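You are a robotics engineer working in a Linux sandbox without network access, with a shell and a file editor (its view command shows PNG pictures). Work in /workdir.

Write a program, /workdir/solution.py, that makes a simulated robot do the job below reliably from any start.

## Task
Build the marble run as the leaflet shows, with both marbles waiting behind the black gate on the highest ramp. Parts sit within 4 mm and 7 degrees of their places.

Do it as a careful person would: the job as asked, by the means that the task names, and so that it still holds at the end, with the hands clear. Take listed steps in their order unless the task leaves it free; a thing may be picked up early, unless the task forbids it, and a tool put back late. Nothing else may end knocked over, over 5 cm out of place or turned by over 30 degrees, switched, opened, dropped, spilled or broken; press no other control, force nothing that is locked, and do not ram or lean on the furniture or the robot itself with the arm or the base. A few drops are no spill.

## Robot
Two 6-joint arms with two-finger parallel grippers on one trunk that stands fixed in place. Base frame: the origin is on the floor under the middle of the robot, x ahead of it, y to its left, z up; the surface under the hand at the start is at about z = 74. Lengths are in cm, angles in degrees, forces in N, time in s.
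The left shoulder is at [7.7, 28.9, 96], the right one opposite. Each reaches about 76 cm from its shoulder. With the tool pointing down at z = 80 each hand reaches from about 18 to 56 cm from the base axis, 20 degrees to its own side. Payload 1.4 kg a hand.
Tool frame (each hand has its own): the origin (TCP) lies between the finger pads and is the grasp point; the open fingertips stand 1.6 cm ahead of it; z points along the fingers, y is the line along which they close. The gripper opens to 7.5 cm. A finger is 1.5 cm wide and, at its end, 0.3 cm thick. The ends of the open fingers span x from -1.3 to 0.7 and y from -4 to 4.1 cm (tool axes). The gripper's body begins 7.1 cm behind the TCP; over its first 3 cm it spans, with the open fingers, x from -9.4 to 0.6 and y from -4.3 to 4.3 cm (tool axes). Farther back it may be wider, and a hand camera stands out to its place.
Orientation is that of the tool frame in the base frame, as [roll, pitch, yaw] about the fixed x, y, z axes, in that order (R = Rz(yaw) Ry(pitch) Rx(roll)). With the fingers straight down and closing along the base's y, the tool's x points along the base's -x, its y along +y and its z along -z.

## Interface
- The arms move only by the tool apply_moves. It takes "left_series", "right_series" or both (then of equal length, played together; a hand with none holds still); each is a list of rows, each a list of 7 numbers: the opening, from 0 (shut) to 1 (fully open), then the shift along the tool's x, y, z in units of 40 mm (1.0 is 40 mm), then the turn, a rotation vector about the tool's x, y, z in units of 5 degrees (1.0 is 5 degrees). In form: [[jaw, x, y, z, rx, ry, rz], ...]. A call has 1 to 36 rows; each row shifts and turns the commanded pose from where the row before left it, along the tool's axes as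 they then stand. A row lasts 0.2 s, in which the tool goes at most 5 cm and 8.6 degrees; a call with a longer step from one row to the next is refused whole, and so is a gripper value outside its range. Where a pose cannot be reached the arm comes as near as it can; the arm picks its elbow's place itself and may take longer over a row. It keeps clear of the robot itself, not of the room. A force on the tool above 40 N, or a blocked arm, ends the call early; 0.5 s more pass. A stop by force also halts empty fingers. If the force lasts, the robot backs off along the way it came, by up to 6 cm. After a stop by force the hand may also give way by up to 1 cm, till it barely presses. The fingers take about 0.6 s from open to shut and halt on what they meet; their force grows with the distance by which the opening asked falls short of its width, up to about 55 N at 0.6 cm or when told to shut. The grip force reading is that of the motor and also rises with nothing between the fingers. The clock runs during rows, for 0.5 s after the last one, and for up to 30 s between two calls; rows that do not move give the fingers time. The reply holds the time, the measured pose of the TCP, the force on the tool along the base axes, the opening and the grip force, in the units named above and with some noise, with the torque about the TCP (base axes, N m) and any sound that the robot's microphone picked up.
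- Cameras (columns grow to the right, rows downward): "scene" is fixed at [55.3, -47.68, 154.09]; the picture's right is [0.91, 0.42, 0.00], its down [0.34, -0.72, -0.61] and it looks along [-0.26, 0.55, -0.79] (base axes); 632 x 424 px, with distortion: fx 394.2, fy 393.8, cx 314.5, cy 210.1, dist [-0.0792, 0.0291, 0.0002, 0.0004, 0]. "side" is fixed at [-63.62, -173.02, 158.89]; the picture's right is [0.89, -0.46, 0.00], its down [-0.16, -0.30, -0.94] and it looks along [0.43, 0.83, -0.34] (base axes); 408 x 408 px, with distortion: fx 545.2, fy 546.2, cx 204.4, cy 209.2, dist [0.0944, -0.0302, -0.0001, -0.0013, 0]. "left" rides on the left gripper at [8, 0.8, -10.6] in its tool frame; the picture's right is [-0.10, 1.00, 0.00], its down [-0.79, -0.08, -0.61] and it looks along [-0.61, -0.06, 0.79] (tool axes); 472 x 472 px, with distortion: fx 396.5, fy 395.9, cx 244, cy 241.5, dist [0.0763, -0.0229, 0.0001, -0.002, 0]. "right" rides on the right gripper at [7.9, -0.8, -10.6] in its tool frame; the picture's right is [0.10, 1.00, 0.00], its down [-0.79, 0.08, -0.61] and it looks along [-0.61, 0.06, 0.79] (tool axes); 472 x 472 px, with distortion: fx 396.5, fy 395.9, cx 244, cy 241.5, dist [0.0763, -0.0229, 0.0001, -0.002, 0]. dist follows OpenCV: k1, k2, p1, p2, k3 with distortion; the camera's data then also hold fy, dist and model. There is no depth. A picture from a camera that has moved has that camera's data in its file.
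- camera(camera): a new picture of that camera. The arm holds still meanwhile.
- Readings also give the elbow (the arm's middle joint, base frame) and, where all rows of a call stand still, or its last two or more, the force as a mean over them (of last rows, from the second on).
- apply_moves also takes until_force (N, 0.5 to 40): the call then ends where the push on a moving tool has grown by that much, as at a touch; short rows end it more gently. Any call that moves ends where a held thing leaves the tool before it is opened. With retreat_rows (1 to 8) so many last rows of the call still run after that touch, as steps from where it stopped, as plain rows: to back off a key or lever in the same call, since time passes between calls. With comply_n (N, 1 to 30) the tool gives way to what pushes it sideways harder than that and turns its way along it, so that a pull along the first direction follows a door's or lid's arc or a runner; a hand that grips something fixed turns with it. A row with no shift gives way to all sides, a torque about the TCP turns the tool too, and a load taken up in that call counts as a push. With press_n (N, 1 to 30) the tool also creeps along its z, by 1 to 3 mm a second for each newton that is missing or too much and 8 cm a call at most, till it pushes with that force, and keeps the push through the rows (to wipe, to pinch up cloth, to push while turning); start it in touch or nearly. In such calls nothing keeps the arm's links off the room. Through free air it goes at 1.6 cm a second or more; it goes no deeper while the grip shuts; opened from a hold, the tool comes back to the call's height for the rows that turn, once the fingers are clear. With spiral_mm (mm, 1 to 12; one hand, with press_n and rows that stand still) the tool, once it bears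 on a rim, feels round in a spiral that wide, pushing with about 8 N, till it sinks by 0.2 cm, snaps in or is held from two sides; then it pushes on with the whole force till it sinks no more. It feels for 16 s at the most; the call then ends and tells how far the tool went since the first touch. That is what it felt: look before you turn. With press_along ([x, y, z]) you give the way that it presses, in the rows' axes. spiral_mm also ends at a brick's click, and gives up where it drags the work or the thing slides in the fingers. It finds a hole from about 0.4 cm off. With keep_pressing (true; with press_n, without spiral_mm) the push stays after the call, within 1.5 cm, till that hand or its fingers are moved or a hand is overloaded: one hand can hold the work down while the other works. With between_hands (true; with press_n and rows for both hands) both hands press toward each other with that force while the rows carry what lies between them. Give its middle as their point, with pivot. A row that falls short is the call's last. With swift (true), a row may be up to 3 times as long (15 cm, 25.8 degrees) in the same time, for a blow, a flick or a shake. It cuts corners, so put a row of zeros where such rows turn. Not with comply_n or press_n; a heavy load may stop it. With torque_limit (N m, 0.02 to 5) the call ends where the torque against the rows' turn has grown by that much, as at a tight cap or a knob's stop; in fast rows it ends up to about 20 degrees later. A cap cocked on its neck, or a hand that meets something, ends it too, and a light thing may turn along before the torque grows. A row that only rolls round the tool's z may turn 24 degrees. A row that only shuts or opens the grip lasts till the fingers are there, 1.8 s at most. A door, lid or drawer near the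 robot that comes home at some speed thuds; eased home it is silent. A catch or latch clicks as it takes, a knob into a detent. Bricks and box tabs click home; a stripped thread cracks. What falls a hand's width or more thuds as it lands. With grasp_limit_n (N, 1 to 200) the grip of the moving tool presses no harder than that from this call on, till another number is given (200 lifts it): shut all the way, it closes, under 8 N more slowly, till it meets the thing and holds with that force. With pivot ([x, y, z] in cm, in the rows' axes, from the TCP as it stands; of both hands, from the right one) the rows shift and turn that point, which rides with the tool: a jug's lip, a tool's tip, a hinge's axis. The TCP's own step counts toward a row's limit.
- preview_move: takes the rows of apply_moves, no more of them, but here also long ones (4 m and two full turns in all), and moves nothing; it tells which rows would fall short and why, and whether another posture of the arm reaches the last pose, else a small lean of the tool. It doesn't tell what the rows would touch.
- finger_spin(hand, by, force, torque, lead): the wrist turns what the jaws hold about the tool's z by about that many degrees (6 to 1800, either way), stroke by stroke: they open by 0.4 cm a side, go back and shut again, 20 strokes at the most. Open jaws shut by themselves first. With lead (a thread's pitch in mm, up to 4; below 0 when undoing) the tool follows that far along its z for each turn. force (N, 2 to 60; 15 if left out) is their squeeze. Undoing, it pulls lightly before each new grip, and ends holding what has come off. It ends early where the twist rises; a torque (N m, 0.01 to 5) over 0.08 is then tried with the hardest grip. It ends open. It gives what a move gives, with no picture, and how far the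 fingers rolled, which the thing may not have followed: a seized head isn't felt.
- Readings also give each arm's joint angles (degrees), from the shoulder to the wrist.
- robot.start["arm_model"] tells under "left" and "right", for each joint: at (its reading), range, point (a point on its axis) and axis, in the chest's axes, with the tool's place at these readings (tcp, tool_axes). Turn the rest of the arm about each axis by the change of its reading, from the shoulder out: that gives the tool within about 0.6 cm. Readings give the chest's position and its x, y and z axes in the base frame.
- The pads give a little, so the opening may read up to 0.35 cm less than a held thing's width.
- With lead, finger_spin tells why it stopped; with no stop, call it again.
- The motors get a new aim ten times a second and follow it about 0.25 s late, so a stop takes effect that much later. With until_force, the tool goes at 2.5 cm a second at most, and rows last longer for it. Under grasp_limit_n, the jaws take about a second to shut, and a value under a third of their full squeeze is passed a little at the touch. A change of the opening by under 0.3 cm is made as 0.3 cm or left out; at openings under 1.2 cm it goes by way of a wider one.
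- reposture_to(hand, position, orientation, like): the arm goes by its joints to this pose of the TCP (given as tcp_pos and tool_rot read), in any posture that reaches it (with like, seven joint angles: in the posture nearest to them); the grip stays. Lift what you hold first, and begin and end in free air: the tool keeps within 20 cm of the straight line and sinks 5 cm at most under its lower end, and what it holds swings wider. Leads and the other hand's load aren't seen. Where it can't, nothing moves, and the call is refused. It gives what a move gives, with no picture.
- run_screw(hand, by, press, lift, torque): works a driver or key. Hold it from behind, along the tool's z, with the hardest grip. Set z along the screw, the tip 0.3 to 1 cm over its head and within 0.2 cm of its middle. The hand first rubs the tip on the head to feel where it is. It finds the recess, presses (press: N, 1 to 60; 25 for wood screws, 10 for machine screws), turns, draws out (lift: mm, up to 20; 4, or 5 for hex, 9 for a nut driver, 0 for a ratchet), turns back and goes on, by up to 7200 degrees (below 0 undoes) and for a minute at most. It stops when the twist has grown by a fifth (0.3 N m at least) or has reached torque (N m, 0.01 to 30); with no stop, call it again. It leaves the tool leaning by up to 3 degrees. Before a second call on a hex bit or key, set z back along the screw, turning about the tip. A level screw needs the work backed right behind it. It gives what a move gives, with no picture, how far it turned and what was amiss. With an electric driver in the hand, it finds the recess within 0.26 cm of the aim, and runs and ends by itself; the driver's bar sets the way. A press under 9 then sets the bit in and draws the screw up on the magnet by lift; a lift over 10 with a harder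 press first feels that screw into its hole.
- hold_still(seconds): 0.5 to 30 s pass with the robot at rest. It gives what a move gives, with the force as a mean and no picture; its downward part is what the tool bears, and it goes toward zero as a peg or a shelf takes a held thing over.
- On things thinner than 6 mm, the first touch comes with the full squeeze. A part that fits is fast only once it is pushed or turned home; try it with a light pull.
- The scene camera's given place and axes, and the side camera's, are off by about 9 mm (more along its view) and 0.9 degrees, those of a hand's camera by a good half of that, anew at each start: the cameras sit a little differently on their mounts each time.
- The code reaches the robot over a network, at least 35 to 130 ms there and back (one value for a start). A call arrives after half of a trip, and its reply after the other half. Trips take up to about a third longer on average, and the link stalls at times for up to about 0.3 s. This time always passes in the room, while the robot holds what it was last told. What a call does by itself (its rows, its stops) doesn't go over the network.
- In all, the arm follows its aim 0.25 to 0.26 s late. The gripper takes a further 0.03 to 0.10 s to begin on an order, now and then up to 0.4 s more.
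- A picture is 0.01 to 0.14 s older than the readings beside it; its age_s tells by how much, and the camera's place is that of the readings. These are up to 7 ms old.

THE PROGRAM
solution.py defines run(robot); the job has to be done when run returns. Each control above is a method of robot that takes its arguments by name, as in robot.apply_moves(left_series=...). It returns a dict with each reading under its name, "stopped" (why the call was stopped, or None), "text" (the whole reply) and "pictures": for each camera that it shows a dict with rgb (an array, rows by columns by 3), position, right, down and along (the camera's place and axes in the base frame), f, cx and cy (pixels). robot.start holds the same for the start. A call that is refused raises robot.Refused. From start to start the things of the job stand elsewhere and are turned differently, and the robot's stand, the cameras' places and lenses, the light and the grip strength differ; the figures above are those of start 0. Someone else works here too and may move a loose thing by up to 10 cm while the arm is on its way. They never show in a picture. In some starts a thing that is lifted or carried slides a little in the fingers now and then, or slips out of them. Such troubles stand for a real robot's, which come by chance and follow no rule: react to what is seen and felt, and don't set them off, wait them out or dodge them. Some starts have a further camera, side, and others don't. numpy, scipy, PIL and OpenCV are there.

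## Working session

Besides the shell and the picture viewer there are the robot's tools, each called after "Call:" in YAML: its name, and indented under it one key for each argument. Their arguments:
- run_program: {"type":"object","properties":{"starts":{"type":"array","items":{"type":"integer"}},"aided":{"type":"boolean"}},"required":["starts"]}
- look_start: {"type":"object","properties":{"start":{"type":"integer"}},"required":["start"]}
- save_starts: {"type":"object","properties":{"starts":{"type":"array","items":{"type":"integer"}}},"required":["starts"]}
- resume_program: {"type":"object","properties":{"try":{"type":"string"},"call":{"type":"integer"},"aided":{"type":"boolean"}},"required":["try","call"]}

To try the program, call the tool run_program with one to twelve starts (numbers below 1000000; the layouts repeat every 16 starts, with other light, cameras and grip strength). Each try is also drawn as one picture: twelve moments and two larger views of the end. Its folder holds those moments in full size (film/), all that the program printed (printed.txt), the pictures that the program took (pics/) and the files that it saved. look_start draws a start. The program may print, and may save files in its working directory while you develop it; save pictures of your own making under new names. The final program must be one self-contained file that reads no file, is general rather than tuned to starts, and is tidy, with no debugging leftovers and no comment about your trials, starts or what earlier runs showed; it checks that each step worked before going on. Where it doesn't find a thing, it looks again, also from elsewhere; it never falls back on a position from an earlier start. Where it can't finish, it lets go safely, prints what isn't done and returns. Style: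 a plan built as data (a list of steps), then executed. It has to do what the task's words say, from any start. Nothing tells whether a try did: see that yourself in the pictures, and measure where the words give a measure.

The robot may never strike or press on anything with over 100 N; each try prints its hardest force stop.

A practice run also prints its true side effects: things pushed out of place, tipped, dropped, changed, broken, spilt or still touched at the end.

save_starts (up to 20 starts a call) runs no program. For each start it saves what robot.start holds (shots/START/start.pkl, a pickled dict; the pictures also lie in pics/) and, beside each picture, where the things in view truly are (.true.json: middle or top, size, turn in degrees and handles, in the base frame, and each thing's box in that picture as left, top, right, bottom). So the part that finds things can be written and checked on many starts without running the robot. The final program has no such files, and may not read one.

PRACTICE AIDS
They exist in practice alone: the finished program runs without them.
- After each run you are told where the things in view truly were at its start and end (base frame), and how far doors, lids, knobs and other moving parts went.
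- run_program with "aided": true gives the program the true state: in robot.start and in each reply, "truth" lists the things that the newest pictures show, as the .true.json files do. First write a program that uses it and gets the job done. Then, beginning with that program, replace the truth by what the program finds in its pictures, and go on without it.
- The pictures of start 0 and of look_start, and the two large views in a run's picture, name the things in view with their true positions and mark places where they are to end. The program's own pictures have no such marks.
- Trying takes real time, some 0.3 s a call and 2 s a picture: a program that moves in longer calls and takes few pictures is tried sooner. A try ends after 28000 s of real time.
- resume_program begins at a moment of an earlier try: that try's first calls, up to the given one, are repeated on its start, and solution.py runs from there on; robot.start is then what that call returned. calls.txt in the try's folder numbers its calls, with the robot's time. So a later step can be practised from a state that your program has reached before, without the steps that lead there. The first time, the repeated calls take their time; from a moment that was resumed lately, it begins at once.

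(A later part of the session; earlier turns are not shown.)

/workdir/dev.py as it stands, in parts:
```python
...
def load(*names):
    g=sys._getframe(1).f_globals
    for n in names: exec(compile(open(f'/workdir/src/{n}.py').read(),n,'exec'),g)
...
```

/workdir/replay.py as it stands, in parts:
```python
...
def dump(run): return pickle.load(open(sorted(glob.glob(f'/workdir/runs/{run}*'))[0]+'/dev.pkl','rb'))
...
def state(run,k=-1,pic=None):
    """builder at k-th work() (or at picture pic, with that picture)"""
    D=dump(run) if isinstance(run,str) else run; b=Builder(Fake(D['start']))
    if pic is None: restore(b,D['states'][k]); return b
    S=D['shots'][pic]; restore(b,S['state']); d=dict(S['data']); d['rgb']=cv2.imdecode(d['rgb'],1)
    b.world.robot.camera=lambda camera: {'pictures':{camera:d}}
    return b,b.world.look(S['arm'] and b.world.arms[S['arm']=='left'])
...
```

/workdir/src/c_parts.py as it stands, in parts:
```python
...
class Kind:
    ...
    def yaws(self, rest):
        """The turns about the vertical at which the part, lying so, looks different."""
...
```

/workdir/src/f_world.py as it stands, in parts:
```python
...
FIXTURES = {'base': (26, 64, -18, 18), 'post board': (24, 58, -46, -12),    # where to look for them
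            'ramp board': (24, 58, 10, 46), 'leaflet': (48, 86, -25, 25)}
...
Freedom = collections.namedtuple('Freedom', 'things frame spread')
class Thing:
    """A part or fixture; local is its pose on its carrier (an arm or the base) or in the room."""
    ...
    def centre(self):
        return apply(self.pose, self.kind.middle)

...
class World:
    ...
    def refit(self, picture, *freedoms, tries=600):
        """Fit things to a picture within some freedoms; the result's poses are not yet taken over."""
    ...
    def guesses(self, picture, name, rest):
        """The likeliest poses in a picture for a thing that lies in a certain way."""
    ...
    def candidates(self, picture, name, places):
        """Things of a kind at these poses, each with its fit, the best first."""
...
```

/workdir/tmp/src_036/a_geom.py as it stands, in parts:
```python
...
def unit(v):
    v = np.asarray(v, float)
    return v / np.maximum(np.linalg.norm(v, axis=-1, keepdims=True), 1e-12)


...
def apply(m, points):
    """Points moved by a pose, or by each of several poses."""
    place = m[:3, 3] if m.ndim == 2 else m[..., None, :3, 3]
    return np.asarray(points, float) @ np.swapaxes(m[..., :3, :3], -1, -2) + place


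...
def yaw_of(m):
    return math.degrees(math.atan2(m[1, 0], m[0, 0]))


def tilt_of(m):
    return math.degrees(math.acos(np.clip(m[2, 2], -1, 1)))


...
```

```bash
cd /workdir && cat src/e_arm.py && cat extra.py && cat build.py
```

```text
# ---------------------------------------------------------------- one arm

class Trouble(Exception):
    """Something did not go as it should; the step is looked at afresh."""


SAG = np.array([0, 0.02, 0.11, 0.2, 1.1, 0])              # degrees for each N m of weight
FRICTION = np.array([[0.5, 0.44, 0.35, 0.88, 0.78, 0.82],   # degrees of aim that it swallows,
                     [0, 0.12, 0.17, 0.15, 0.2, 0]])       # and more for each N m
PULSE_GAIN = np.array([0.45, 0.9, 0.7, 0.55, 0.5, 0.5])
LEAST_STEP = np.array([0.25, 0.2, 0.25, 0.03, 0.03, 0.06])
NIMBLE = np.array([0.12, 0.12, 0.12, 0.6, 0.6, 1.5])        # how gladly a joint is used to trim
ERROR_SPREAD = np.array([[2.0] * 6,                             # joint offsets
                         [1e-3, 0.15, 0.2, 0.4, 0.8, 0.5],      # bending for each N m
                         [1.2, 1.2, 0.7, 0.5, 0.5, 0.5],        # pose of the arm's foot
                         [0.2, 0.2, 0.2, 1.0, 1.0, 1.0]]).ravel()   # pose of the hand
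BALL_RADII = np.array([5.0, 5.0, 6.0, 5.0, 4.5, 4.5, 5.0, 5.0, 4.5, 4.5])


class Arm:
    """An arm with soft, sticky joints whose readings are off by errors that can be calibrated.

    q is the joints' reading, aim what they were last told, and pose the tool's true pose.
    """

    def __init__(self, robot, name):
        start = robot.start
        self.robot, self.name = robot, name
        self.chain = Chain(start['arm_model'][name], start['chest position'])
        self.slack, self.stiction = np.ones((2, 2, 6))  # learnt factors on friction, down and up
        self.set_errors(np.zeros(len(ERROR_SPREAD)))
        self.read(start)
        self.mount = inverse(self.chain.tool(self.q)) @ Picture(start['pictures'][name]).eye
        self.opening, self.calibrated, self.grasp = self.width, False, None
        self.resync()

    def set_errors(self, errors):
        self.errors = errors
        self.offsets, self.bending, foot, hand = errors.reshape(4, 6)
        self.foot, self.hand = swung(np.eye(4), foot, self.chain.foot), nudge(hand)

    def true_angles(self, q):
        q = q + self.offsets
        return q + self.bending * self.chain.torques(q)

    def tool(self, q):
        return self.foot @ self.chain.tool(self.true_angles(q)) @ self.hand

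    @property
    def pose(self):
        return self.tool(self.q)

    def joints_for(self, tool):
        """Readings at which the tool truly has these poses, and their room to the limits."""
        angles, room = self.chain.solve(inverse(self.foot) @ tool @ inverse(self.hand))
        q = angles - self.offsets - self.bending * self.chain.torques(angles)
        return q, np.where(room > -6, self.chain.room(q), room)

    def centred(self, held):
        """A held part's pose in the hand, put straight between the pads."""
        return nudge(six_of(held @ self.grasp.tool) * (1, 0, 1, 0, 1, 0)) @ inverse(self.grasp.tool)

    def balls(self, q):
        """Centres of balls that cover the arm from the shoulder to the hand."""
        points, pins, tool = self.chain.links(self.true_angles(q))
        shoulder, elbow, wrist, pivot = np.moveaxis(points, -2, 0)
        centres = [shoulder + (elbow - shoulder) * k for k in (0.4, 0.7, 1)]
        centres += [elbow + (wrist - elbow) * k for k in (0.25, 0.5, 0.75, 1)]
        centres += [pivot, pivot - 5 * self.chain.hand * pins[..., 4, :], pivot + 5 * tool[..., :3, 2]]
        return apply(self.foot, np.stack(centres, axis=-2))

    def bodies(self):
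        """The hand and the links as they hide things from a camera, each with its pose."""
        shape, balls = Shape(), np.r_[[self.chain.foot - 8 * EZ], self.balls(self.q)]
        corners = 3.8 * np.r_[np.eye(3), -np.eye(3), unit(list(itertools.product((-1, 1), repeat=3)))]
        shape.solids = [Solid(np.r_[balls[a] + corners, balls[b] + corners])
                        for a, b in ((0, 3), (3, 7), (7, 10), (8, 9))]
        return [(hand_shape(self.width, False), self.pose), (shape, np.eye(4))]

    def calibrate(self, sights, base, doubt):
        """Fit the errors to sights of the base: (reading, its pose to the camera, covariance).

        The base may stand about doubt cm off the given pose. Returns its fitted pose and the worst misfit.
        """
        qs, seens, covers = map(np.array, zip(*sights))
        whiten = inverse(np.linalg.cholesky(covers + np.diag([0.08] * 3 + [0.13] * 3) ** 2))
        centre = pose(base[:3, 3])

        def placed(z):
            return swung(base, doubt * np.r_[z[:2], 0, 0, 0, z[2]], base[:3, 3])

        def misses(z):
            self.set_errors(z[3:] * ERROR_SPREAD)
            off = inverse(centre) @ self.tool(qs) @ self.mount @ seens @ inverse(placed(z)) @ centre
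            return np.r_[(whiten @ six_of(off)[..., None]).ravel(), z]

        z = np.zeros(3 + len(ERROR_SPREAD))
        for _ in range(4):
            now = misses(z)
            slopes = np.array([misses(z + step) - now for step in 1e-3 * np.eye(len(z))]).T * 1e3
            z = z - np.linalg.lstsq(slopes, now, rcond=None)[0]
        return placed(z), np.linalg.norm(misses(z)[:-len(z)].reshape(-1, 6), axis=1).max()

    def read(self, reply):
        """Take in a reply; the tool's place refines the coarser joint readings."""
        q = np.array(reply[self.name + '_joint angles'])[JOINTS]
        place = self.chain.tool(q)[:3, 3]
        slopes = self.chain.slopes(q, place)[:3]
        off = np.array(reply[self.name + '_tcp_pos']) - place
        self.q = q + slopes.T @ np.linalg.solve(slopes @ slopes.T + 0.1 * np.eye(3), off)
        self.width = reply[self.name + '_grip_width']

    def resync(self):
        """Make the command known again, by telling the arm to be where it is."""
        self.aim = self.q.copy()
        tool = self.chain.tool(self.q)
        try:
            self.read(self.robot.reposture_to(
                hand=self.name, position=tool[:3, 3].tolist(), like=np.insert(self.q, 2, 0).tolist(),
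                orientation=Rotation.from_matrix(tool[:3, :3]).as_euler('xyz', degrees=True).tolist()))
        except self.robot.Refused:
            pass

    def rows(self, path, opening):
        """The robot's rows for a path of joint aims."""
        tools = self.chain.tool(np.array(path))
        steps = six_of(inverse(tools[:-1]) @ tools[1:]) / (4, 4, 4, 5, 5, 5)
        return np.c_[np.full(len(steps), min(opening / 7.5, 1)), steps]

    def allowed(self, qs, opening):
        """Whether the robot, which keeps its hands off itself, would let this one come by way of qs."""
        rows = self.rows([*np.linspace(self.aim, qs[0], 5), *qs[1:]], opening)
        text = self.robot.preview_move(**{self.name + '_series': rows.tolist()})['text']
        return not re.search(rf'\b{len(rows)} \(', text.partition('fall short')[2])

    def send(self, aims, **options):
        """Play joint aims, one to a row."""
        path = [self.aim]
        for aim in np.clip(aims, self.chain.limits[0] + 0.2, self.chain.limits[1] - 0.2):
            distance, angle = gap(*self.chain.tool(np.array([path[-1], aim])))
            path += list(np.linspace(path[-1], aim, int(max(distance / 4.6, angle / 8)) + 2)[1:])
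        rows = self.rows(path, self.opening)
        for some in np.array_split(rows, math.ceil(len(rows) / 36)):
            reply = self.robot.apply_moves(**{self.name + '_series': some.tolist()}, **options)
            self.read(reply)
            if reply['stopped'] or 'out of reach' in reply['text']:
                self.resync()
                raise Trouble(f"the {self.name} arm was stopped: {reply['stopped'] or 'out of reach'}")
        self.aim = path[-1]

    def lengths(self, path):
        """How long each step of a joint path is, in cm or the like."""
        tools = self.chain.tool(path)
        steps = six_of(inverse(tools[:-1]) @ tools[1:])
        return np.max([np.linalg.norm(steps[:, :3], axis=1), np.linalg.norm(steps[:, 3:], axis=1) / 1.9,
                       np.abs(np.diff(path, axis=0)).max(axis=1) / 2], axis=0)

    def lead(self, q, way=0, factors=np.ones((2, 6))):
        """The aim that holds the joints at q, or just makes them move on up or down."""
        torques = self.chain.torques(q)
        friction = (FRICTION[0] + FRICTION[1] * np.abs(torques)) * np.where(way > 0, *factors[::-1])
        return q - SAG * torques + way * friction

    @staticmethod
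    def learn(factors, way, short):
        """Correct the factors on friction by how far the joints fell short."""
        for j in np.flatnonzero(way):
            side = int(way[j] > 0)
            factors[side, j] = np.clip(factors[side, j] + np.clip(short[j], -0.2, 0.2), 0.4, 1.9)

    def follow(self, path, pace, free=True):
        """Go along a joint path at some cm a row, each joint led by the width of its friction."""
        times = np.r_[0, np.cumsum(self.lengths(path) / pace + 1e-6)]
        ticks = np.linspace(0, times[-1], math.ceil(times[-1]) + 1)
        qs = np.array([np.interp(ticks, times, joint) for joint in path.T]).T
        qs = np.r_[qs[:1], qs[:1], qs, qs[-1:], qs[-1:]]
        qs = (qs[:-2] + 2 * qs[1:-1] + qs[2:]) / 4
        way, aims, moving = np.zeros(6), [], np.ptp(path, axis=0) > 0.12
        for before, q in zip(qs, qs[1:]):
            way = np.where(np.abs(q - before) > 0.004, np.sign(q - before), way)
            aims.append(self.lead(q, way, self.slack))
        self.send(np.where(moving, aims + aims[-1:] * 2 + [self.lead(path[-1])], self.aim))
        if free and np.abs(path[-1] - self.q).max() > 1.5:
            self.resync()
        elif free:
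            way *= np.abs(path[-1] - path[0]) > 2
            self.learn(self.slack, way, 0.2 * (path[-1] - self.q) * way)

    def line(self, goal, partly=False):
        """The joint path on which the tool goes straight to a pose, or partly: as far as it can."""
        now = self.pose
        step = six_of(inverse(now) @ goal)
        count = math.ceil(max(np.linalg.norm(step[:3]), np.linalg.norm(step[3:]) / 2)) + 2
        path, room = self.joints_for(np.array([now @ nudge(step * k) for k in np.linspace(0, 1, count)]))
        able = np.cumprod(room[1:] >= min(0.5, room[0])) > 0
        if not able[0 if partly else -1]:
            raise Trouble(f'the {self.name} arm cannot reach that far')
        return np.r_[[self.q], path[1:][able]]

    def slide(self, goal, pace=0.8, free=True):
        self.follow(self.line(goal), pace, free)

    def retreat(self, away, distance):
        """Draw the hand out of a tight place, as far as it can go."""
        self.follow(self.line(away(self.pose, distance), True), 0.65)

    def pulse(self, step):
        """Move joints by fractions of a degree, with a short push beyond their friction."""
        way, before = np.sign(step), self.q
        push = self.lead(before, way, self.stiction) + step / PULSE_GAIN
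        self.send(np.where(way, [self.lead(before), push, push, self.lead(before + step)], self.aim))
        self.learn(self.stiction, way, 0.4 * (before + step - self.q) * way / PULSE_GAIN)

    def miss(self, goal, point, sinking):
        """What is left to go for a point on the hand, and how the joints act on that.

        If the shoulder is yet to sink to the goal's height, it is what will be left then.
        """
        now = self.pose
        at = apply(now, point)
        left = np.r_[apply(goal, point) - at, turn_of(goal[:3, :3] @ now[:3, :3].T)]
        slopes = self.chain.slopes(self.true_angles(self.q), apply(inverse(self.foot), at))
        if sinking:
            across = np.eye(6) - np.outer(slopes[:, 1] / slopes[2, 1], np.eye(6)[2])
            return across @ left, across @ slopes
        return left, slopes

    def trim(self, goal, point, near, straight, sinking=False):
        """One pulse that brings a point on the hand toward a goal. True if none is needed.

        near is the miss (cm) that is put up with along each axis, straight that in degrees.
        """
        scale = np.r_[np.ones(3) * near, [straight] * 3]
        left, slopes = self.miss(goal, point, sinking)
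        left, slopes = left / scale, slopes / scale[:, None]
        if np.linalg.norm(left.reshape(2, 3), axis=1).max() < 1:
            return True
        for _ in range(2):
            step = np.linalg.solve(slopes.T @ slopes + np.diag(0.12 / NIMBLE ** 2), slopes.T @ left)
            slopes = slopes * (np.abs(step) > LEAST_STEP)
        step[np.abs(step) < LEAST_STEP] = 0
        if step.any():
            self.pulse(step / max(1, np.abs(step).max() / 1.5))
        return not step.any()

    def sink(self, point, drop):
        """Lower a point on the hand by the shoulder alone, so that no other joint jerks."""
        _, slopes = self.miss(self.pose, point, False)
        self.follow(np.array([self.q, self.q - np.eye(6)[1] * drop / slopes[2, 1]]), 0.15, free=False)

    def relax(self):
        """Stop pushing on whatever the hand has met."""
        self.send([self.lead(self.q)] * 2)

    def grip(self, opening, force=200):
        self.opening = opening
        self.send([self.aim] * 3, grasp_limit_n=force)
def F(arm): return np.array(DEV['reply'][arm.name + '_wrist_force'])
def tr(name, near):
    T = [t for t in DEV['truth'] if name.split()[-1] in t['name'].split() and name.split()[0] in t['name'] and 'board' not in t['name'] and (name != 'marble' or 'glass' in t['name'])]
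    return min(T, key=lambda t: np.linalg.norm(near - t['centre']), default=None)
def rel(thing):
    b = tr('base', thing.centre); t = tr(thing.name, thing.centre)
    if not b or not t: return ''
    B = flat(*b['centre'][:2], DECK, b['yaw']); mine = apply(inverse(DEV['world'].named('base')[0].pose), thing.centre); true = apply(inverse(B), t['centre'])
    DEV['base'] = b
    return f"TRUE {true} yaw {wrap(t['yaw'] - b['yaw']):.0f} tilt {t['tilt']} err {mine - true} base {b['centre'][:2]}{b['yaw']:.0f}"
def lastfit(p, k=-1): f = DEV['shots'][p]['fits'][k]; return '%.2f/%d' % (f['match'], f['count'])
spy(Builder, 'work', None, lambda b, s: note('WORK', s.label))
spy(Planner, 'route', lambda p, r, t, *a: note('route', t.name, t.centre, r and [f"{v} {h.arm.name} {h.cost:.1f} {h.grasp.tool[:3, 3].round(1)} {h.grasp.tool[:3, 2].round(1)}" for v, h, o in r]))
def _keep(tag): return lambda b, f, *a: DEV.__setitem__(tag, f)
spy(Builder, 'sight_build', _keep('fb')); 
spy(Builder, 'sight_held', _keep('fh'))
def _sh(b, f, p, t, *a):
    if not DEV.get('placing'): note('  held by', p.arm.name, '%.2f/%d' % (f.match, f.count), f.x)
spy(Builder, 'sight_held', _sh); spy(Builder, 'sight_offered', _sh)
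def _ps(s, r, *a):
    DEV['placing'] = False; h, b = DEV['fh'], DEV['fb']
    note('  . see h %.2f' % s.height, 'miss', s.arm.miss(s.goal(s.step.depth), s.foot, True)[0][[0, 1, 3, 4, 5]], 'held %.2f/%d' % (h.match, h.count), h.x[[0, 2, 4]], *(['build %.2f/%d' % (b.match, b.count), b.x[:3]] if b else ['NO BUILD']))
spy(Placing, 'sight', _ps, lambda s, *a: DEV.__setitem__('placing', True))
spy(Fit, '__init__', lambda f, r, *a, **k: DEV.__setitem__('fit', f))
def _aside(s, r, o, p, c):
    f = DEV['fit']; note('  . aside', r, lastfit(p.n, 0), '%.2f/%d' % (f.match, f.count), ['%.2f/%d' % (np.mean(h), len(h)) for h in getattr(f, 'hits', []) if len(h)], f.x[[0, 2, 4]], 'bias', f.x[6:])
    if len(f.x) == 9 and hasattr(f, 'hits'):
        for q, ol, h in zip((o, p), f.outlines, f.hits): DEV['shots'][q.n]['fits'].append(dict(names=['joint'], poses=[s.thing.pose], known=[True], match=f.match, count=len(h), share=f.share, x=f.x, px=ol.pixels.astype(np.float32), hits=h))
spy(Placing, 'sight_aside', _aside)
spy(Planner, 'side_views', lambda s, r, a, t, f, ray: note('  side views', len(r), 'ray', ray, *[((a.tool(q) @ a.mount)[:3, 3] - f).round(0) for q in r[:2]]))
spy(Placing, 'line_up', lambda s, r, *a: note('  lined up h %.2f' % s.height, s.arm.miss(s.goal(s.step.depth), s.foot, True)[0][[0, 1, 3, 4, 5]], 'bias', s.offset - s.thing.pose[:3, :3] @ (apply(s.bias, s.step.foot) - s.step.foot), rel(s.thing)))
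spy(Placing, 'enter', lambda s, r: note('  entered h %.2f' % s.height, rel(s.thing)))
spy(Placing, 'press', lambda s, r, l, h: note('  pressed to %.2f: h %.2f' % (h, s.height), 'F', F(s.arm), 'slid', DEV['fh'].x[[0, 2, 4]], rel(s.thing)))
spy(Builder, 'sight_loose', lambda b, f, p, t: note('  loose', t.name, t.centre, lastfit(p.n), DEV['shots'][p.n]['fits'][-1]['x']))
spy(World, 'register', lambda w, f, p, t: note('  . board', '%.2f/%d' % (f.match, f.count), f.x))
spy(Arm, 'grip', lambda a, r, o, *f: note('  grip', a.name, o, a.width))
spy(Arm, 'follow', lambda a, r, p, *x, **k: np.abs(a.q - p[-1]).max() > 0.6 and note('  . follow', a.name, a.q - p[-1]))
def _p0(a, s): DEV['q0'] = a.q; DEV['k0'] = np.where(s > 0, *a.stiction[::-1])
spy(Arm, 'pulse', lambda a, r, s: note('  . pulse', s, '->', a.q - DEV['q0'], 'K', DEV['k0'][s != 0]), _p0)
def _s0(a, aims, **k): DEV['s0'] = (a.name, a.q, a.aim, np.array(aims))
spy(Arm, 'send', lambda a, r, aims, **k: DEV.setdefault('sends', []).append((*DEV['s0'], a.q, F(a), DEV['calls'])), _s0)
_ti = Trouble.__init__
def _trouble(s, *a): _ti(s, *a); note('TROUBLE', *a)
Trouble.__init__ = _trouble

def _vd(b, r, p, s):
    F_ = DEV['shots'][p.n]['fits']; t = b.built[s.label]
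    note('  CHECK', s.label, r[0], *['%.2f/%d/%.1f' % (f['match'], f['count'], f['share']) for f in F_[-3:]], '' if r[1] is None else six_of(inverse(t.pose) @ r[1]), rel(t))
spy(Builder, 'verdict', _vd)
spy(World, 'learn_colours', lambda w, r, p, b: note('  . wood', np.median(w.woods[p.arm], axis=0)))
"""build.py [final] | [resume RUN K(work index)|pN(picture)] [exp FILE]"""
import sys,glob,pickle,base64,zlib
import numpy as np
parts=['src/head.py']+sorted(glob.glob('src/[a-z]_*.py')); A=sys.argv
s='\n\n'.join(open(p).read().rstrip('\n')+'\n' for p in parts)
if 'final' not in A:
    extra=open('extra.py').read()
    if 'resume' in A:
        run,k=A[A.index('resume')+1:][:2]; run=sorted(glob.glob(f'runs/{run}*'))[0]; D=pickle.load(open(run+'/dev.pkl','rb'))
        S=D['shots'][int(k[1:])]['state'] if k[0]=='p' else next(x for x in D['states'][::-1] if x['call']==int(k))
        st=dict(D['start']); st['pictures']={n:dict(p,rgb=np.zeros((8,8,3),np.uint8)) for n,p in st['pictures'].items()}; st.pop('truth',None)
        extra+='\nimport base64, zlib\nRESUME = pickle.loads(zlib.decompress(base64.b64decode(%r)))\n'%base64.b64encode(zlib.compress(pickle.dumps((st,S))))+open('resume.py').read()
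        print('resume',run[5:],'call',S['call'])
    if 'exp' in A: extra+='\n'+open(A[A.index('exp')+1]).read()
    s+=open('devtail.py').read().replace('exec(EXTRA)',extra)
open('solution.py','w').write(s); compile(s,'solution.py','exec'); print(len(s.splitlines()),'lines')
```

```bash
cd /workdir && cat devtail.py | head -90; ls shots; ls shots/14 shots/14/pics; python3 - <<'E'
import json,glob
d=json.load(open(glob.glob('/workdir/shots/14/pics/*scene*.true.json')[0]))
print(str(d)[:1500])
E
```

```text
# ======================= dev wrapper (not in the final program)
import pickle, time, traceback
np.set_printoptions(precision=2, suppress=True, linewidth=200)
DEV = dict(fits=[], calls=0, pics=0, truth=[], log=[], t=0)
def note(*a):
    DEV['log'].append(f"[{DEV['calls']}c {DEV['pics']}p {time.process_time():.0f}s] " + ' '.join(str(x) for x in a))
class Spy:
    def __init__(s, robot): s._r = robot; s.start = robot.start; s.Refused = robot.Refused
    def __getattr__(s, n):
        f = getattr(s._r, n)
        def g(**k):
            r = f(**k); DEV['calls'] += 1; DEV['t'] = r.get('t', DEV['t'])
            if n == 'camera': DEV['pics'] += 1; DEV['data'] = r['pictures'][k['camera']]
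            else: DEV['reply'] = r
            if r.get('truth'): DEV['truth'] = r['truth']
            if n != 'preview_move' and (r.get('stopped') or 'out of reach' in r.get('text', '')): note('STOP', n, r.get('stopped'), r['text'].split('\nt:')[0][:300].replace('\n', ' | '))
            return r
        return g
def spy(cls, name, after=None, before=None):
    f = getattr(cls, name)
    def g(self, *a, **k):
        if before: before(self, *a, **k)
        r = f(self, *a, **k)
        if after: after(self, r, *a, **k)
        return r
    setattr(cls, name, g)
def _look(w, p, arm=None):
    p.n = DEV['pics']; DEV['world'] = w
    d = dict(DEV['data']); d['rgb'] = cv2.imencode('.png', np.asarray(d['rgb']), [cv2.IMWRITE_PNG_COMPRESSION, 1])[1]
    DEV.setdefault('shots', {})[p.n] = dict(data=d, arm=arm and arm.name, eye=p.eye, truth=DEV['truth'], call=DEV['calls'], fits=[], state=snapshot(DEV['builder']),
        arms=[dict(name=a.name, q=a.q, width=a.width, pose=a.pose, mount=a.mount, errors=a.errors) for a in w.arms],
        things=[(t.name, t.pose, t.carrier and t.carrier.name, t.doubt) for t in w.things])
spy(World, 'look', _look)
def _refit(w, fit, p, *fr, **k):
    if hasattr(p, 'n'):
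        DEV['shots'][p.n]['fits'].append(dict(names=[t.name for t in fit.poses], starts=[t.pose for t in fit.poses], poses=list(fit.poses.values()), known=[t in w.things for t in fit.poses],
            match=fit.match, count=fit.count, share=fit.share, x=fit.x, sd=np.sqrt(np.diag(fit.cover)), spread=fit.spread,
            px=np.concatenate([o.pixels for o in fit.outlines]).astype(np.float32), hits=np.concatenate(getattr(fit, 'hits', [[]])).astype(np.float16)))
spy(World, 'refit', _refit)
spy(Arm, 'calibrate', lambda a, r, s, b, d: note('calib', a.name, len(s), round(r[1], 1), r[0][:2, 3], *( [a.errors] if len(s) >= 5 else [])))
spy(Arm, 'resync', None, lambda a: note('resync', a.name))
spy(World, 'forget', None, lambda w, t: note('forget', t.name, t.centre))
def snapshot(b):
    w = b.world; T = w.things
    ref = lambda c: None if c is None else c.name if c in w.arms else T.index(c)
    return dict(call=DEV['calls'], pic=DEV['pics'], checked=set(b.checked), woods={a and a.name: v for a, v in w.woods.items()}, built={k: T.index(t) for k, t in b.built.items() if t in T},
        things=[dict({k: v for k, v in vars(t).items() if k != 'kind'}, carrier=ref(t.carrier)) for t in T],
        arms=[{k: (tuple(v) if k == 'grasp' and v else np.copy(v) if isinstance(v, np.ndarray) else v) for k, v in vars(a).items() if k not in ('robot', 'chain')} for a in w.arms])
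def _snap(b, *a):
    DEV['builder'] = b; DEV.setdefault('states', []).append(snapshot(b))
spy(Builder, 'work', None, _snap)
spy(Builder, 'survey', None, _snap)
exec(EXTRA)
_run = run
def run(robot):
    try:
        _run(Spy(robot))
    except Exception:
        note(traceback.format_exc()); print(traceback.format_exc()[-700:])
    w = DEV.get('world'); _snap(DEV['builder']); DEV.setdefault('start', dict(robot.start))
    if w: DEV['end'] = [(t.name, t.pose, t.carrier and t.carrier.name, t.doubt) for t in w.things]
    note('end, robot time', DEV['t']); print(DEV['log'][-1])
    open('log.txt', 'w').write('\n'.join(DEV['log']) + '\n')
    pickle.dump({k: DEV.get(k) for k in ('shots', 'end', 'truth', 'states', 'start', 'sends', 'exp')}, open('dev.pkl', 'wb'))
0
1
10
1000
11
12
13
14
15
16
17
18
19
2
20
28
29
3
30
4
46
5
54321
6
62
7
78
8
9
999999
shots/14:
pics
start.pkl

shots/14/pics:
000_left.json
000_left.png
000_left.true.json
000_right.json
000_right.png
000_right.true.json
000_scene.json
000_scene.png
000_scene.true.json
000_side.json
000_side.png
000_side.true.json
{'time_s': 0.0, 'things': [{'name': 'marble run base', 'centre': [47.4, 8.7, 75.5], 'size': [20.0, 20.0, 3.0], 'yaw': -37.0, 'tilt': 0, 'foot_top_z': [74.0, 77.0], 'box': [261, 193, 376, 289]}, {'name': 'catch cup', 'centre': [41.8, -15.8, 76.3], 'size': [5.9, 5.9, 2.8], 'yaw': -101.0, 'tilt': 0, 'foot_top_z': [74.9, 77.7], 'box': [280, 311, 309, 343]}, {'name': 'red post', 'centre': [55.1, -17.8, 83.2], 'size': [2.0, 2.0, 16.6], 'yaw': -101.0, 'tilt': 0, 'foot_top_z': [74.9, 91.5], 'box': [355, 291, 372, 339]}, {'name': 'wooden ramp', 'centre': [35.9, 35.4, 78.4], 'size': [12.6, 3.8, 6.5], 'yaw': -85.0, 'tilt': 0, 'foot_top_z': [75.2, 81.7], 'box': [268, 142, 284, 176]}, {'name': 'yellow post', 'centre':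 [53.7, -25.2, 81.4], 'size': [2.0, 2.0, 13.0], 'yaw': -101.0, 'tilt': 0, 'foot_top_z': [74.9, 87.9], 'box': [350, 338, 366, 375]}, {'name': 'wooden ramp', 'centre': [42.3, 36.0, 78.4], 'size': [12.6, 3.8, 6.5], 'yaw': -85.0, 'tilt': 0, 'foot_top_z': [75.2, 81.7], 'box': [290, 134, 308, 174]}, {'name': 'green post', 'centre': [49.3, -16.7, 79.6], 'size': [2.0, 2.0, 9.4], 'yaw': -101.0, 'tilt': 0, 'foot_top_z': [74.9, 84.3], 'box': [326, 306, 338, 336]}, {'name': 'wooden ramp', 'centre': [48.6, 36.6, 78.4], 'size': [12.6, 3.8, 6.5], 'yaw': -85.0, 'tilt': 0, 'foot_top_z': [75.2, 81.7], 'box': [312, 130, 331, 172]}, {'name': 'blue post', 'centre': [47.8, -24.0, 77.8], 'size': [2.0, 2.0, 5.8], 'yaw': -101.0, 'tilt': 0, 'foot_top_z': [74.9, 80.7], 'box': [320, 349, 332, 370]}, {'n
```

```bash
cd /workdir && cat > tmp/lay.py <<'E'
import json,glob,sys
import numpy as np
for n in list(range(16))+[16,17,18,19,20,28,30,46,62,78,1000,54321,999999]:
    T={}
    for f in glob.glob(f'/workdir/shots/{n}/pics/*.true.json'):
        for t in json.load(open(f))['things']: T[(t['name'],tuple(t.get('centre',t.get('top',[]))))]=t
    T=list(T.values())
    boards=[t for t in T if 'board' in t['name']]
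    out=[]
    for t in T:
        if 'centre' not in t or 'board' in t['name']: continue
        c=np.array(t['centre'][:2]); on=False
        for b in boards:
            a=np.radians(b['yaw']); d=c-b['centre'][:2]; l=np.array([d[0]*np.cos(a)+d[1]*np.sin(a),-d[0]*np.sin(a)+d[1]*np.cos(a)])
            on|=(abs(l)<np.array(b['size'][:2])/2).all()
        if (not on or t.get('tilt',0)>3) and 'leaflet' not in t['name']: out.append(f"{t['name'].split()[-1] if 'post' not in t['name'] else t['name']} {t['centre']} t{t.get('tilt')}{' ON' if on else ''}")
    print(n,len(T),'; '.join(out))
print(sorted({t['name'] for t in T}))
E
python3 tmp/lay.py
```

```text
0 16 base [41.3, -2.3, 75.5] t0; marble [21.9, -11.6, 75.2] t0
1 16 base [38.0, 2.0, 75.5] t0
2 15 base [44.0, 4.0, 75.5] t0; marble [29.3, -14.4, 75.2] t0
3 15 base [55.9, 5.6, 75.5] t0; marble [44.4, -14.0, 75.2] t0
4 16 base [42.1, -7.0, 75.5] t0
5 15 base [34.1, 2.8, 75.5] t0
6 15 base [41.9, -6.1, 75.5] t0; marble [32.3, -23.6, 75.2] t0
7 16 base [37.7, -8.2, 75.5] t0
8 15 base [41.9, 6.5, 75.5] t0; marble [35.4, -11.7, 75.2] t0
9 16 base [36.2, 4.3, 75.5] t0
10 16 base [36.5, -6.6, 75.5] t0; marble [25.0, -23.2, 75.2] t0
11 16 base [42.7, -5.1, 75.5] t0; marble [25.9, -19.7, 75.2] t0
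12 16 base [36.3, -6.2, 75.5] t0; marble [17.2, -13.4, 75.2] t0
13 16 base [39.9, -3.1, 75.5] t0; marble [28.3, -19.3, 75.2] t0
14 15 base [47.4, 8.7, 75.5] t0; ramp [66.3, 40.2, 75.5] t156
15 16 base [46.5, -4.5, 75.5] t0; marble [45.6, -20.1, 75.2] t0
16 16 base [41.3, -2.3, 75.5] t0; marble [21.9, -11.6, 75.2] t0
17 16 base [38.0, 2.0, 75.5] t0
18 15 base [44.0, 4.0, 75.5] t0; marble [29.3, -14.4, 75.2] t0
19 15 base [55.9, 5.6, 75.5] t0; marble [44.4, -13.9, 75.2] t0
20 16 base [42.1, -7.0, 75.5] t0
28 16 base [36.3, -6.2, 75.5] t0; marble [17.2, -13.4, 75.2] t0
30 15 base [47.4, 8.7, 75.5] t0; ramp [66.3, 40.2, 75.5] t156
46 15 base [47.4, 8.7, 75.5] t0; ramp [66.3, 40.2, 75.5] t156
62 15 base [47.4, 8.7, 75.5] t0; ramp [66.3, 40.2, 75.5] t156
78 15 base [47.4, 8.7, 75.5] t0; ramp [66.3, 40.2, 75.5] t156
1000 16 base [41.9, 6.5, 75.5] t0; marble [35.4, -11.7, 75.2] t0
54321 16 base [38.0, 2.0, 75.5] t0
999999 16 base [46.5, -4.5, 75.5] t0; marble [45.6, -20.1, 75.2] t0
['blue post', 'catch cup', 'glass marble', 'green post', 'marble run base', 'marble run leaflet', 'post board', 'ramp board', 'red post', 'start gate', 'wooden ramp', 'yellow post']
```

```bash
cd /workdir && python3 view.py 040_start126 2 1.0 179:none 181:none && python3 -c "
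from PIL import Image; print(Image.open('/workdir/tmp/m.png').size)"
```

```text
179; None
181; left
(1264, 472)
```

View /workdir/tmp/m.png

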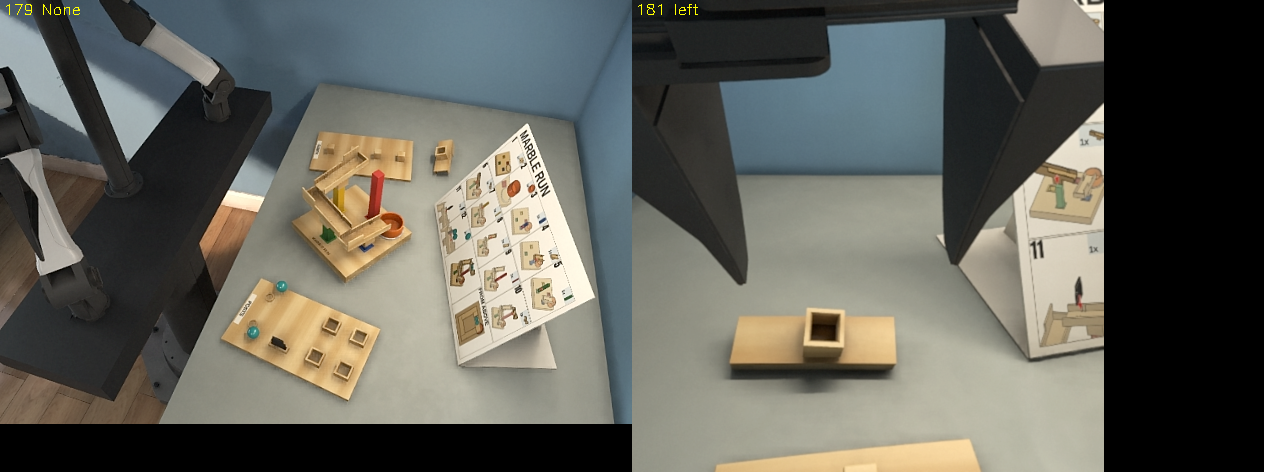

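```bash
cd /workdir && cat > tmp/c1.py <<'E'
from replay import *
import time
D=dump('040_start126')
b,p=state(D,pic=181); w=b.world; k=w.kinds['ramp']
print([ (round(tilt_of(r)),r[:3,2].round(2),round(r[2,3],2),len(k.yaws(r))) for r in k.rests])
print([t for t in D['shots'][181]['truth'] if 'wooden' in t['name'] and t['tilt']>50])
print([(t.name,t.centre.round(1),t.doubt) for t in w.things if t.name in FIXTURES])
print(p.eye[:3,3])
for r in k.rests:
    t0=time.time(); G=list(w.guesses(p,'ramp',r)); t1=time.time()
    C=w.candidates(p,'ramp',G)
    print(round(tilt_of(r)),len(G),len(C),'%.1f %.1f'%(t1-t0,time.time()-t1),[apply(g,k.middle).round(1) for g in G[:2]])
    for t,f in C[:2]: print('    ',t.centre.round(1),round(yaw_of(t.pose)),'%.2f/%d/%.2f'%(f.match,f.count,f.share))
E
python3 tmp/c1.py 2>&1 | tail -30; PYTHONPATH=. python3 tmp/c1.py
```

```text
[(0, array([0., 0., 1.]), np.float64(0.0), 64), (32, array([-0.53, -0.  ,  0.85]), np.float64(0.77), 71), (90, array([ 0., -1.,  0.]), np.float64(1.9), 69), (90, array([0., 1., 0.]), np.float64(1.9), 69), (90, array([1., 0., 0.]), np.float64(5.7), 37), (156, array([ 0.13,  0.39, -0.91]), np.float64(4.42), 70)]
[{'name': 'wooden ramp', 'centre': [66.3, 40.2, 75.5], 'size': [12.6, 3.8, 6.5], 'yaw': -88.0, 'tilt': 156, 'foot_top_z': [71.0, 80.0]}]
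[('base', array([47.7,  9.3, 75.1]), 0.3), ('leaflet', array([81.5,  6. , 87.3]), 1.2), ('post board', array([ 44.3, -19.3,  75.2]), 0.5), ('ramp board', array([44.5, 37.1, 75.6]), 0.5)]
[ 43.34  37.48 100.1 ]
0 14 3 4.9 0.5 [array([70.4, 21.5, 77.2]), array([73.5, 20.5, 77.2])]
     [63.8 41.4 77.2] 83 0.34/524/1.00
     [63.8 42.  77.3] -84 0.30/499/1.00
32 14 7 8.2 1.1 [array([72.4, 20.7, 77.2]), array([72.1, 20.8, 77.2])]
     [65.2 42.3 77.2] -112 0.32/514/1.00
     [64.8 40.7 76.8] -177 0.30/506/1.00
90 14 5 5.8 0.5 [array([66. , 41.4, 75.9]), array([65.6, 41.3, 75.9])]
     [64.8 41.2 75.6] 82 0.35/463/1.00
     [66.4 41.2 75.6] -100 0.29/510/1.00
90 14 6 5.0 0.8 [array([65.9, 41.4, 75.9]), array([73.3, 21.1, 75.9])]
     [64.8 41.4 75.6] -82 0.32/431/1.00
     [63.  40.4 75.7] -83 0.32/427/1.00
90 14 2 2.0 0.2 [array([73.7, 19.8, 80.3]), array([73.6, 20.2, 80.3])]
     [67.4 23.3 80.2] -19 0.19/460/1.00
     [63.9 37.1 80.4] 143 0.13/414/1.00
156 14 8 5.0 0.5 [array([66.1, 41.5, 75.5]), array([65.9, 41. , 75.5])]
     [66.2 41.3 75.5] -87 0.78/427/1.00
     [66.2 41.3 75.5] -87 0.78/427/1.00Traceback (most recent call last):
  File "/workdir/tmp/c1.py", line 1, in <module>
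    from replay import *
  File "/workdir/replay.py", line 1, in <module>
    from dev import *
  File "/workdir/dev.py", line 2, in <module>
    import cv2, numpy as np
ModuleNotFoundError: No module named 'cv2'
```

```bash
cd /workdir && cat > tmp/c2.py <<'E'
from replay import *
import time
def even(f):
    o=f.outlines[0]; h=f.hits[0]; n=o.normals
    z=(n[:,0]+1j*n[:,1])**2; main=unit([z.sum().real,z.sum().imag]); c=z.real*main[0]+z.imag*main[1]
    a=c>0.5
    cell=np.rint(o.pixels/4); _,inv,cnt=np.unique(cell,axis=0,return_inverse=True,return_counts=True); wt=o.weights/cnt[inv.ravel()]
    return np.average(h[a],weights=o.weights[a]) if a.any() else 0, np.average(h[~a],weights=o.weights[~a]) if (~a).any() else 0,(~a).sum(), np.average(h,weights=wt)
for run in sys.argv[1:]:
  D=dump(run); print(run)
  seen=0
  for n,S in D['shots'].items():
    if not S['arm']: continue
    F=[f for f in S['fits'] if f['names']==['ramp'] and not f['known'][0] and f['match']>0.55 and f['share']>0.45]
    if not F: continue
    F.sort(key=lambda f:-f['match']); b,p=state(D,pic=n); w=b.world; k=w.kinds['ramp']; done=[]
    for f in F:
        t=Thing('ramp',k,f['poses'][0])
        if any(np.linalg.norm(t.centre-c)<3 for c in done): continue
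        done.append(t.centre)
        g=w.refit(p,Freedom([t],t.pose,[1e-3]*6),tries=0)
        T=[x for x in S['truth'] if 'wooden' in x['name']]; d=min([np.linalg.norm(t.centre-x['centre']) for x in T],default=99)
        print(n,'TRUE ' if d<3 else 'false',t.centre.round(0),round(tilt_of(t.pose)),'%.2f/%d/%.2f'%(g.match,g.count,g.share),'main %.2f cross %.2f/%d dens %.2f'%even(g))
E
python3 tmp/c2.py 040_start126 038_start112 038_start114 2>&1 | tail -60
```

```text
040_start126
170 false [22. -5. 81.] 91 0.65/398/0.88 main 0.76 cross 0.12/66 dens 0.40
170 false [22.  0. 80.] 91 0.59/348/0.69 main 0.66 cross 0.09/43 dens 0.40
170 false [22. -8. 80.] 91 0.59/444/0.98 main 0.69 cross 0.18/83 dens 0.36
172 false [21.  3. 80.] 90 0.60/277/0.56 main 0.64 cross 0.02/20 dens 0.53
172 false [ 21. -11.  81.] 90 0.58/439/0.95 main 0.69 cross 0.12/88 dens 0.38
174 false [21. -4. 81.] 94 0.62/402/0.89 main 0.73 cross 0.16/77 dens 0.38
174 false [39.  4. 76.] 156 0.58/230/0.52 main 0.74 cross 0.24/78 dens 0.55
174 false [ 31. -16.  77.] 156 0.57/302/0.69 main 0.64 cross 0.22/52 dens 0.44
175 false [36.  9. 78.] 1 0.57/272/0.53 main 0.60 cross 0.26/20 dens 0.53
175 false [38. 12. 78.] 1 0.56/275/0.54 main 0.60 cross 0.05/23 dens 0.50
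178 false [46.  2. 78.] 90 0.66/280/0.55 main 0.70 cross 0.40/38 dens 0.61
178 false [48. -0. 79.] 90 0.66/309/0.65 main 0.73 cross 0.11/33 dens 0.43
178 false [37.  5. 80.] 86 0.61/379/0.84 main 0.74 cross 0.08/75 dens 0.33
182 false [ 20. -19.  77.] 32 0.74/362/0.68 main 0.86 cross 0.09/58 dens 0.57
182 false [17. -4. 77.] 90 0.67/487/0.94 main 0.81 cross 0.02/81 dens 0.53
182 false [17. -7. 76.] 90 0.66/459/0.97 main 0.81 cross 0.02/85 dens 0.44
182 false [ 19. -14.  80.] 90 0.64/336/0.67 main 0.76 cross 0.03/61 dens 0.49
182 false [ 20. -16.  76.] 90 0.58/479/0.94 main 0.69 cross 0.07/81 dens 0.41
183 false [21.  1. 78.] 166 0.62/393/0.94 main 0.77 cross 0.15/101 dens 0.54
187 false [17. -5. 78.] 90 0.67/518/1.00 main 0.79 cross 0.04/81 dens 0.52
187 false [ 19. -14.  80.] 90 0.64/342/0.68 main 0.77 cross 0.03/63 dens 0.46
187 false [17. -9. 77.] 90 0.63/421/0.89 main 0.77 cross 0.03/78 dens 0.44
187 false [ 20. -16.  76.] 90 0.58/480/0.94 main 0.69 cross 0.07/82 dens 0.42
187 false [ 18. -13.  77.] 1 0.57/473/0.90 main 0.65 cross 0.03/59 dens 0.45
189 false [21.  3. 78.] 168 0.62/403/0.96 main 0.77 cross 0.15/101 dens 0.55
189 false [21.  0. 80.] 92 0.58/451/1.00 main 0.67 cross 0.27/98 dens 0.33
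193 false [ 19. -16.  77.] 0 0.64/439/0.83 main 0.73 cross 0.02/50 dens 0.57
195 false [ 24. -23.  77.] 83 0.59/397/0.91 main 0.70 cross 0.02/64 dens 0.37
199 false [17. -5. 77.] 90 0.67/517/1.00 main 0.79 cross 0.04/81 dens 0.52
199 false [17. -8. 76.] 90 0.66/470/0.99 main 0.81 cross 0.03/87 dens 0.47
199 false [ 19. -14.  80.] 90 0.63/353/0.70 main 0.76 cross 0.04/65 dens 0.49
199 false [ 19. -16.  77.] 0 0.63/452/0.85 main 0.71 cross 0.02/54 dens 0.55
199 false [17. -0. 76.] 90 0.58/448/0.88 main 0.71 cross 0.05/87 dens 0.46
199 false [ 22. -17.  76.] 90 0.57/479/1.00 main 0.68 cross 0.09/88 dens 0.38
201 false [ 21. -24.  77.] 167 0.69/398/0.89 main 0.85 cross 0.08/86 dens 0.61
201 false [ 21. -17.  75.] 168 0.65/424/0.90 main 0.80 cross 0.05/86 dens 0.53
205 false [ 20. -19.  77.] 32 0.74/370/0.69 main 0.87 cross 0.09/62 dens 0.58
205 false [ 19. -13.  80.] 90 0.66/348/0.69 main 0.79 cross 0.04/65 dens 0.48
205 false [ 19. -14.  77.] 31 0.60/469/0.89 main 0.69 cross 0.03/66 dens 0.40
205 false [ 22. -17.  75.] 91 0.56/481/1.00 main 0.67 cross 0.08/88 dens 0.38
207 false [ 24. -28.  76.] 88 0.57/334/0.76 main 0.65 cross 0.01/37 dens 0.45
209 false [ 18. -30.  76.] 88 0.58/391/0.86 main 0.71 cross 0.04/74 dens 0.36
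209 false [ 18. -34.  77.] 88 0.57/438/0.89 main 0.66 cross 0.07/68 dens 0.34
209 false [ 33. -27.  81.] 93 0.56/436/1.00 main 0.70 cross 0.05/88 dens 0.30
038_start112
15 TRUE  [25. 23. 79.] 1 0.78/390/0.78 main 0.86 cross 0.56/113 dens 0.84
15 TRUE  [31. 25. 78.] 0 0.73/500/1.00 main 0.81 cross 0.57/161 dens 0.79
15 TRUE  [37. 27. 78.] 0 0.71/498/1.00 main 0.77 cross 0.57/159 dens 0.75
15 TRUE  [45. 24. 78.] 0 0.66/534/1.00 main 0.72 cross 0.55/195 dens 0.69
038_start114
15 TRUE  [46. 29. 78.] 0 0.78/499/1.00 main 0.87 cross 0.58/159 dens 0.82
15 TRUE  [33. 30. 78.] 0 0.76/453/0.92 main 0.83 cross 0.60/144 dens 0.82
15 TRUE  [40. 30. 78.] 0 0.75/498/1.00 main 0.82 cross 0.58/158 dens 0.79
15 TRUE  [53. 29. 78.] 0 0.62/499/1.00 main 0.69 cross 0.47/159 dens 0.64
```

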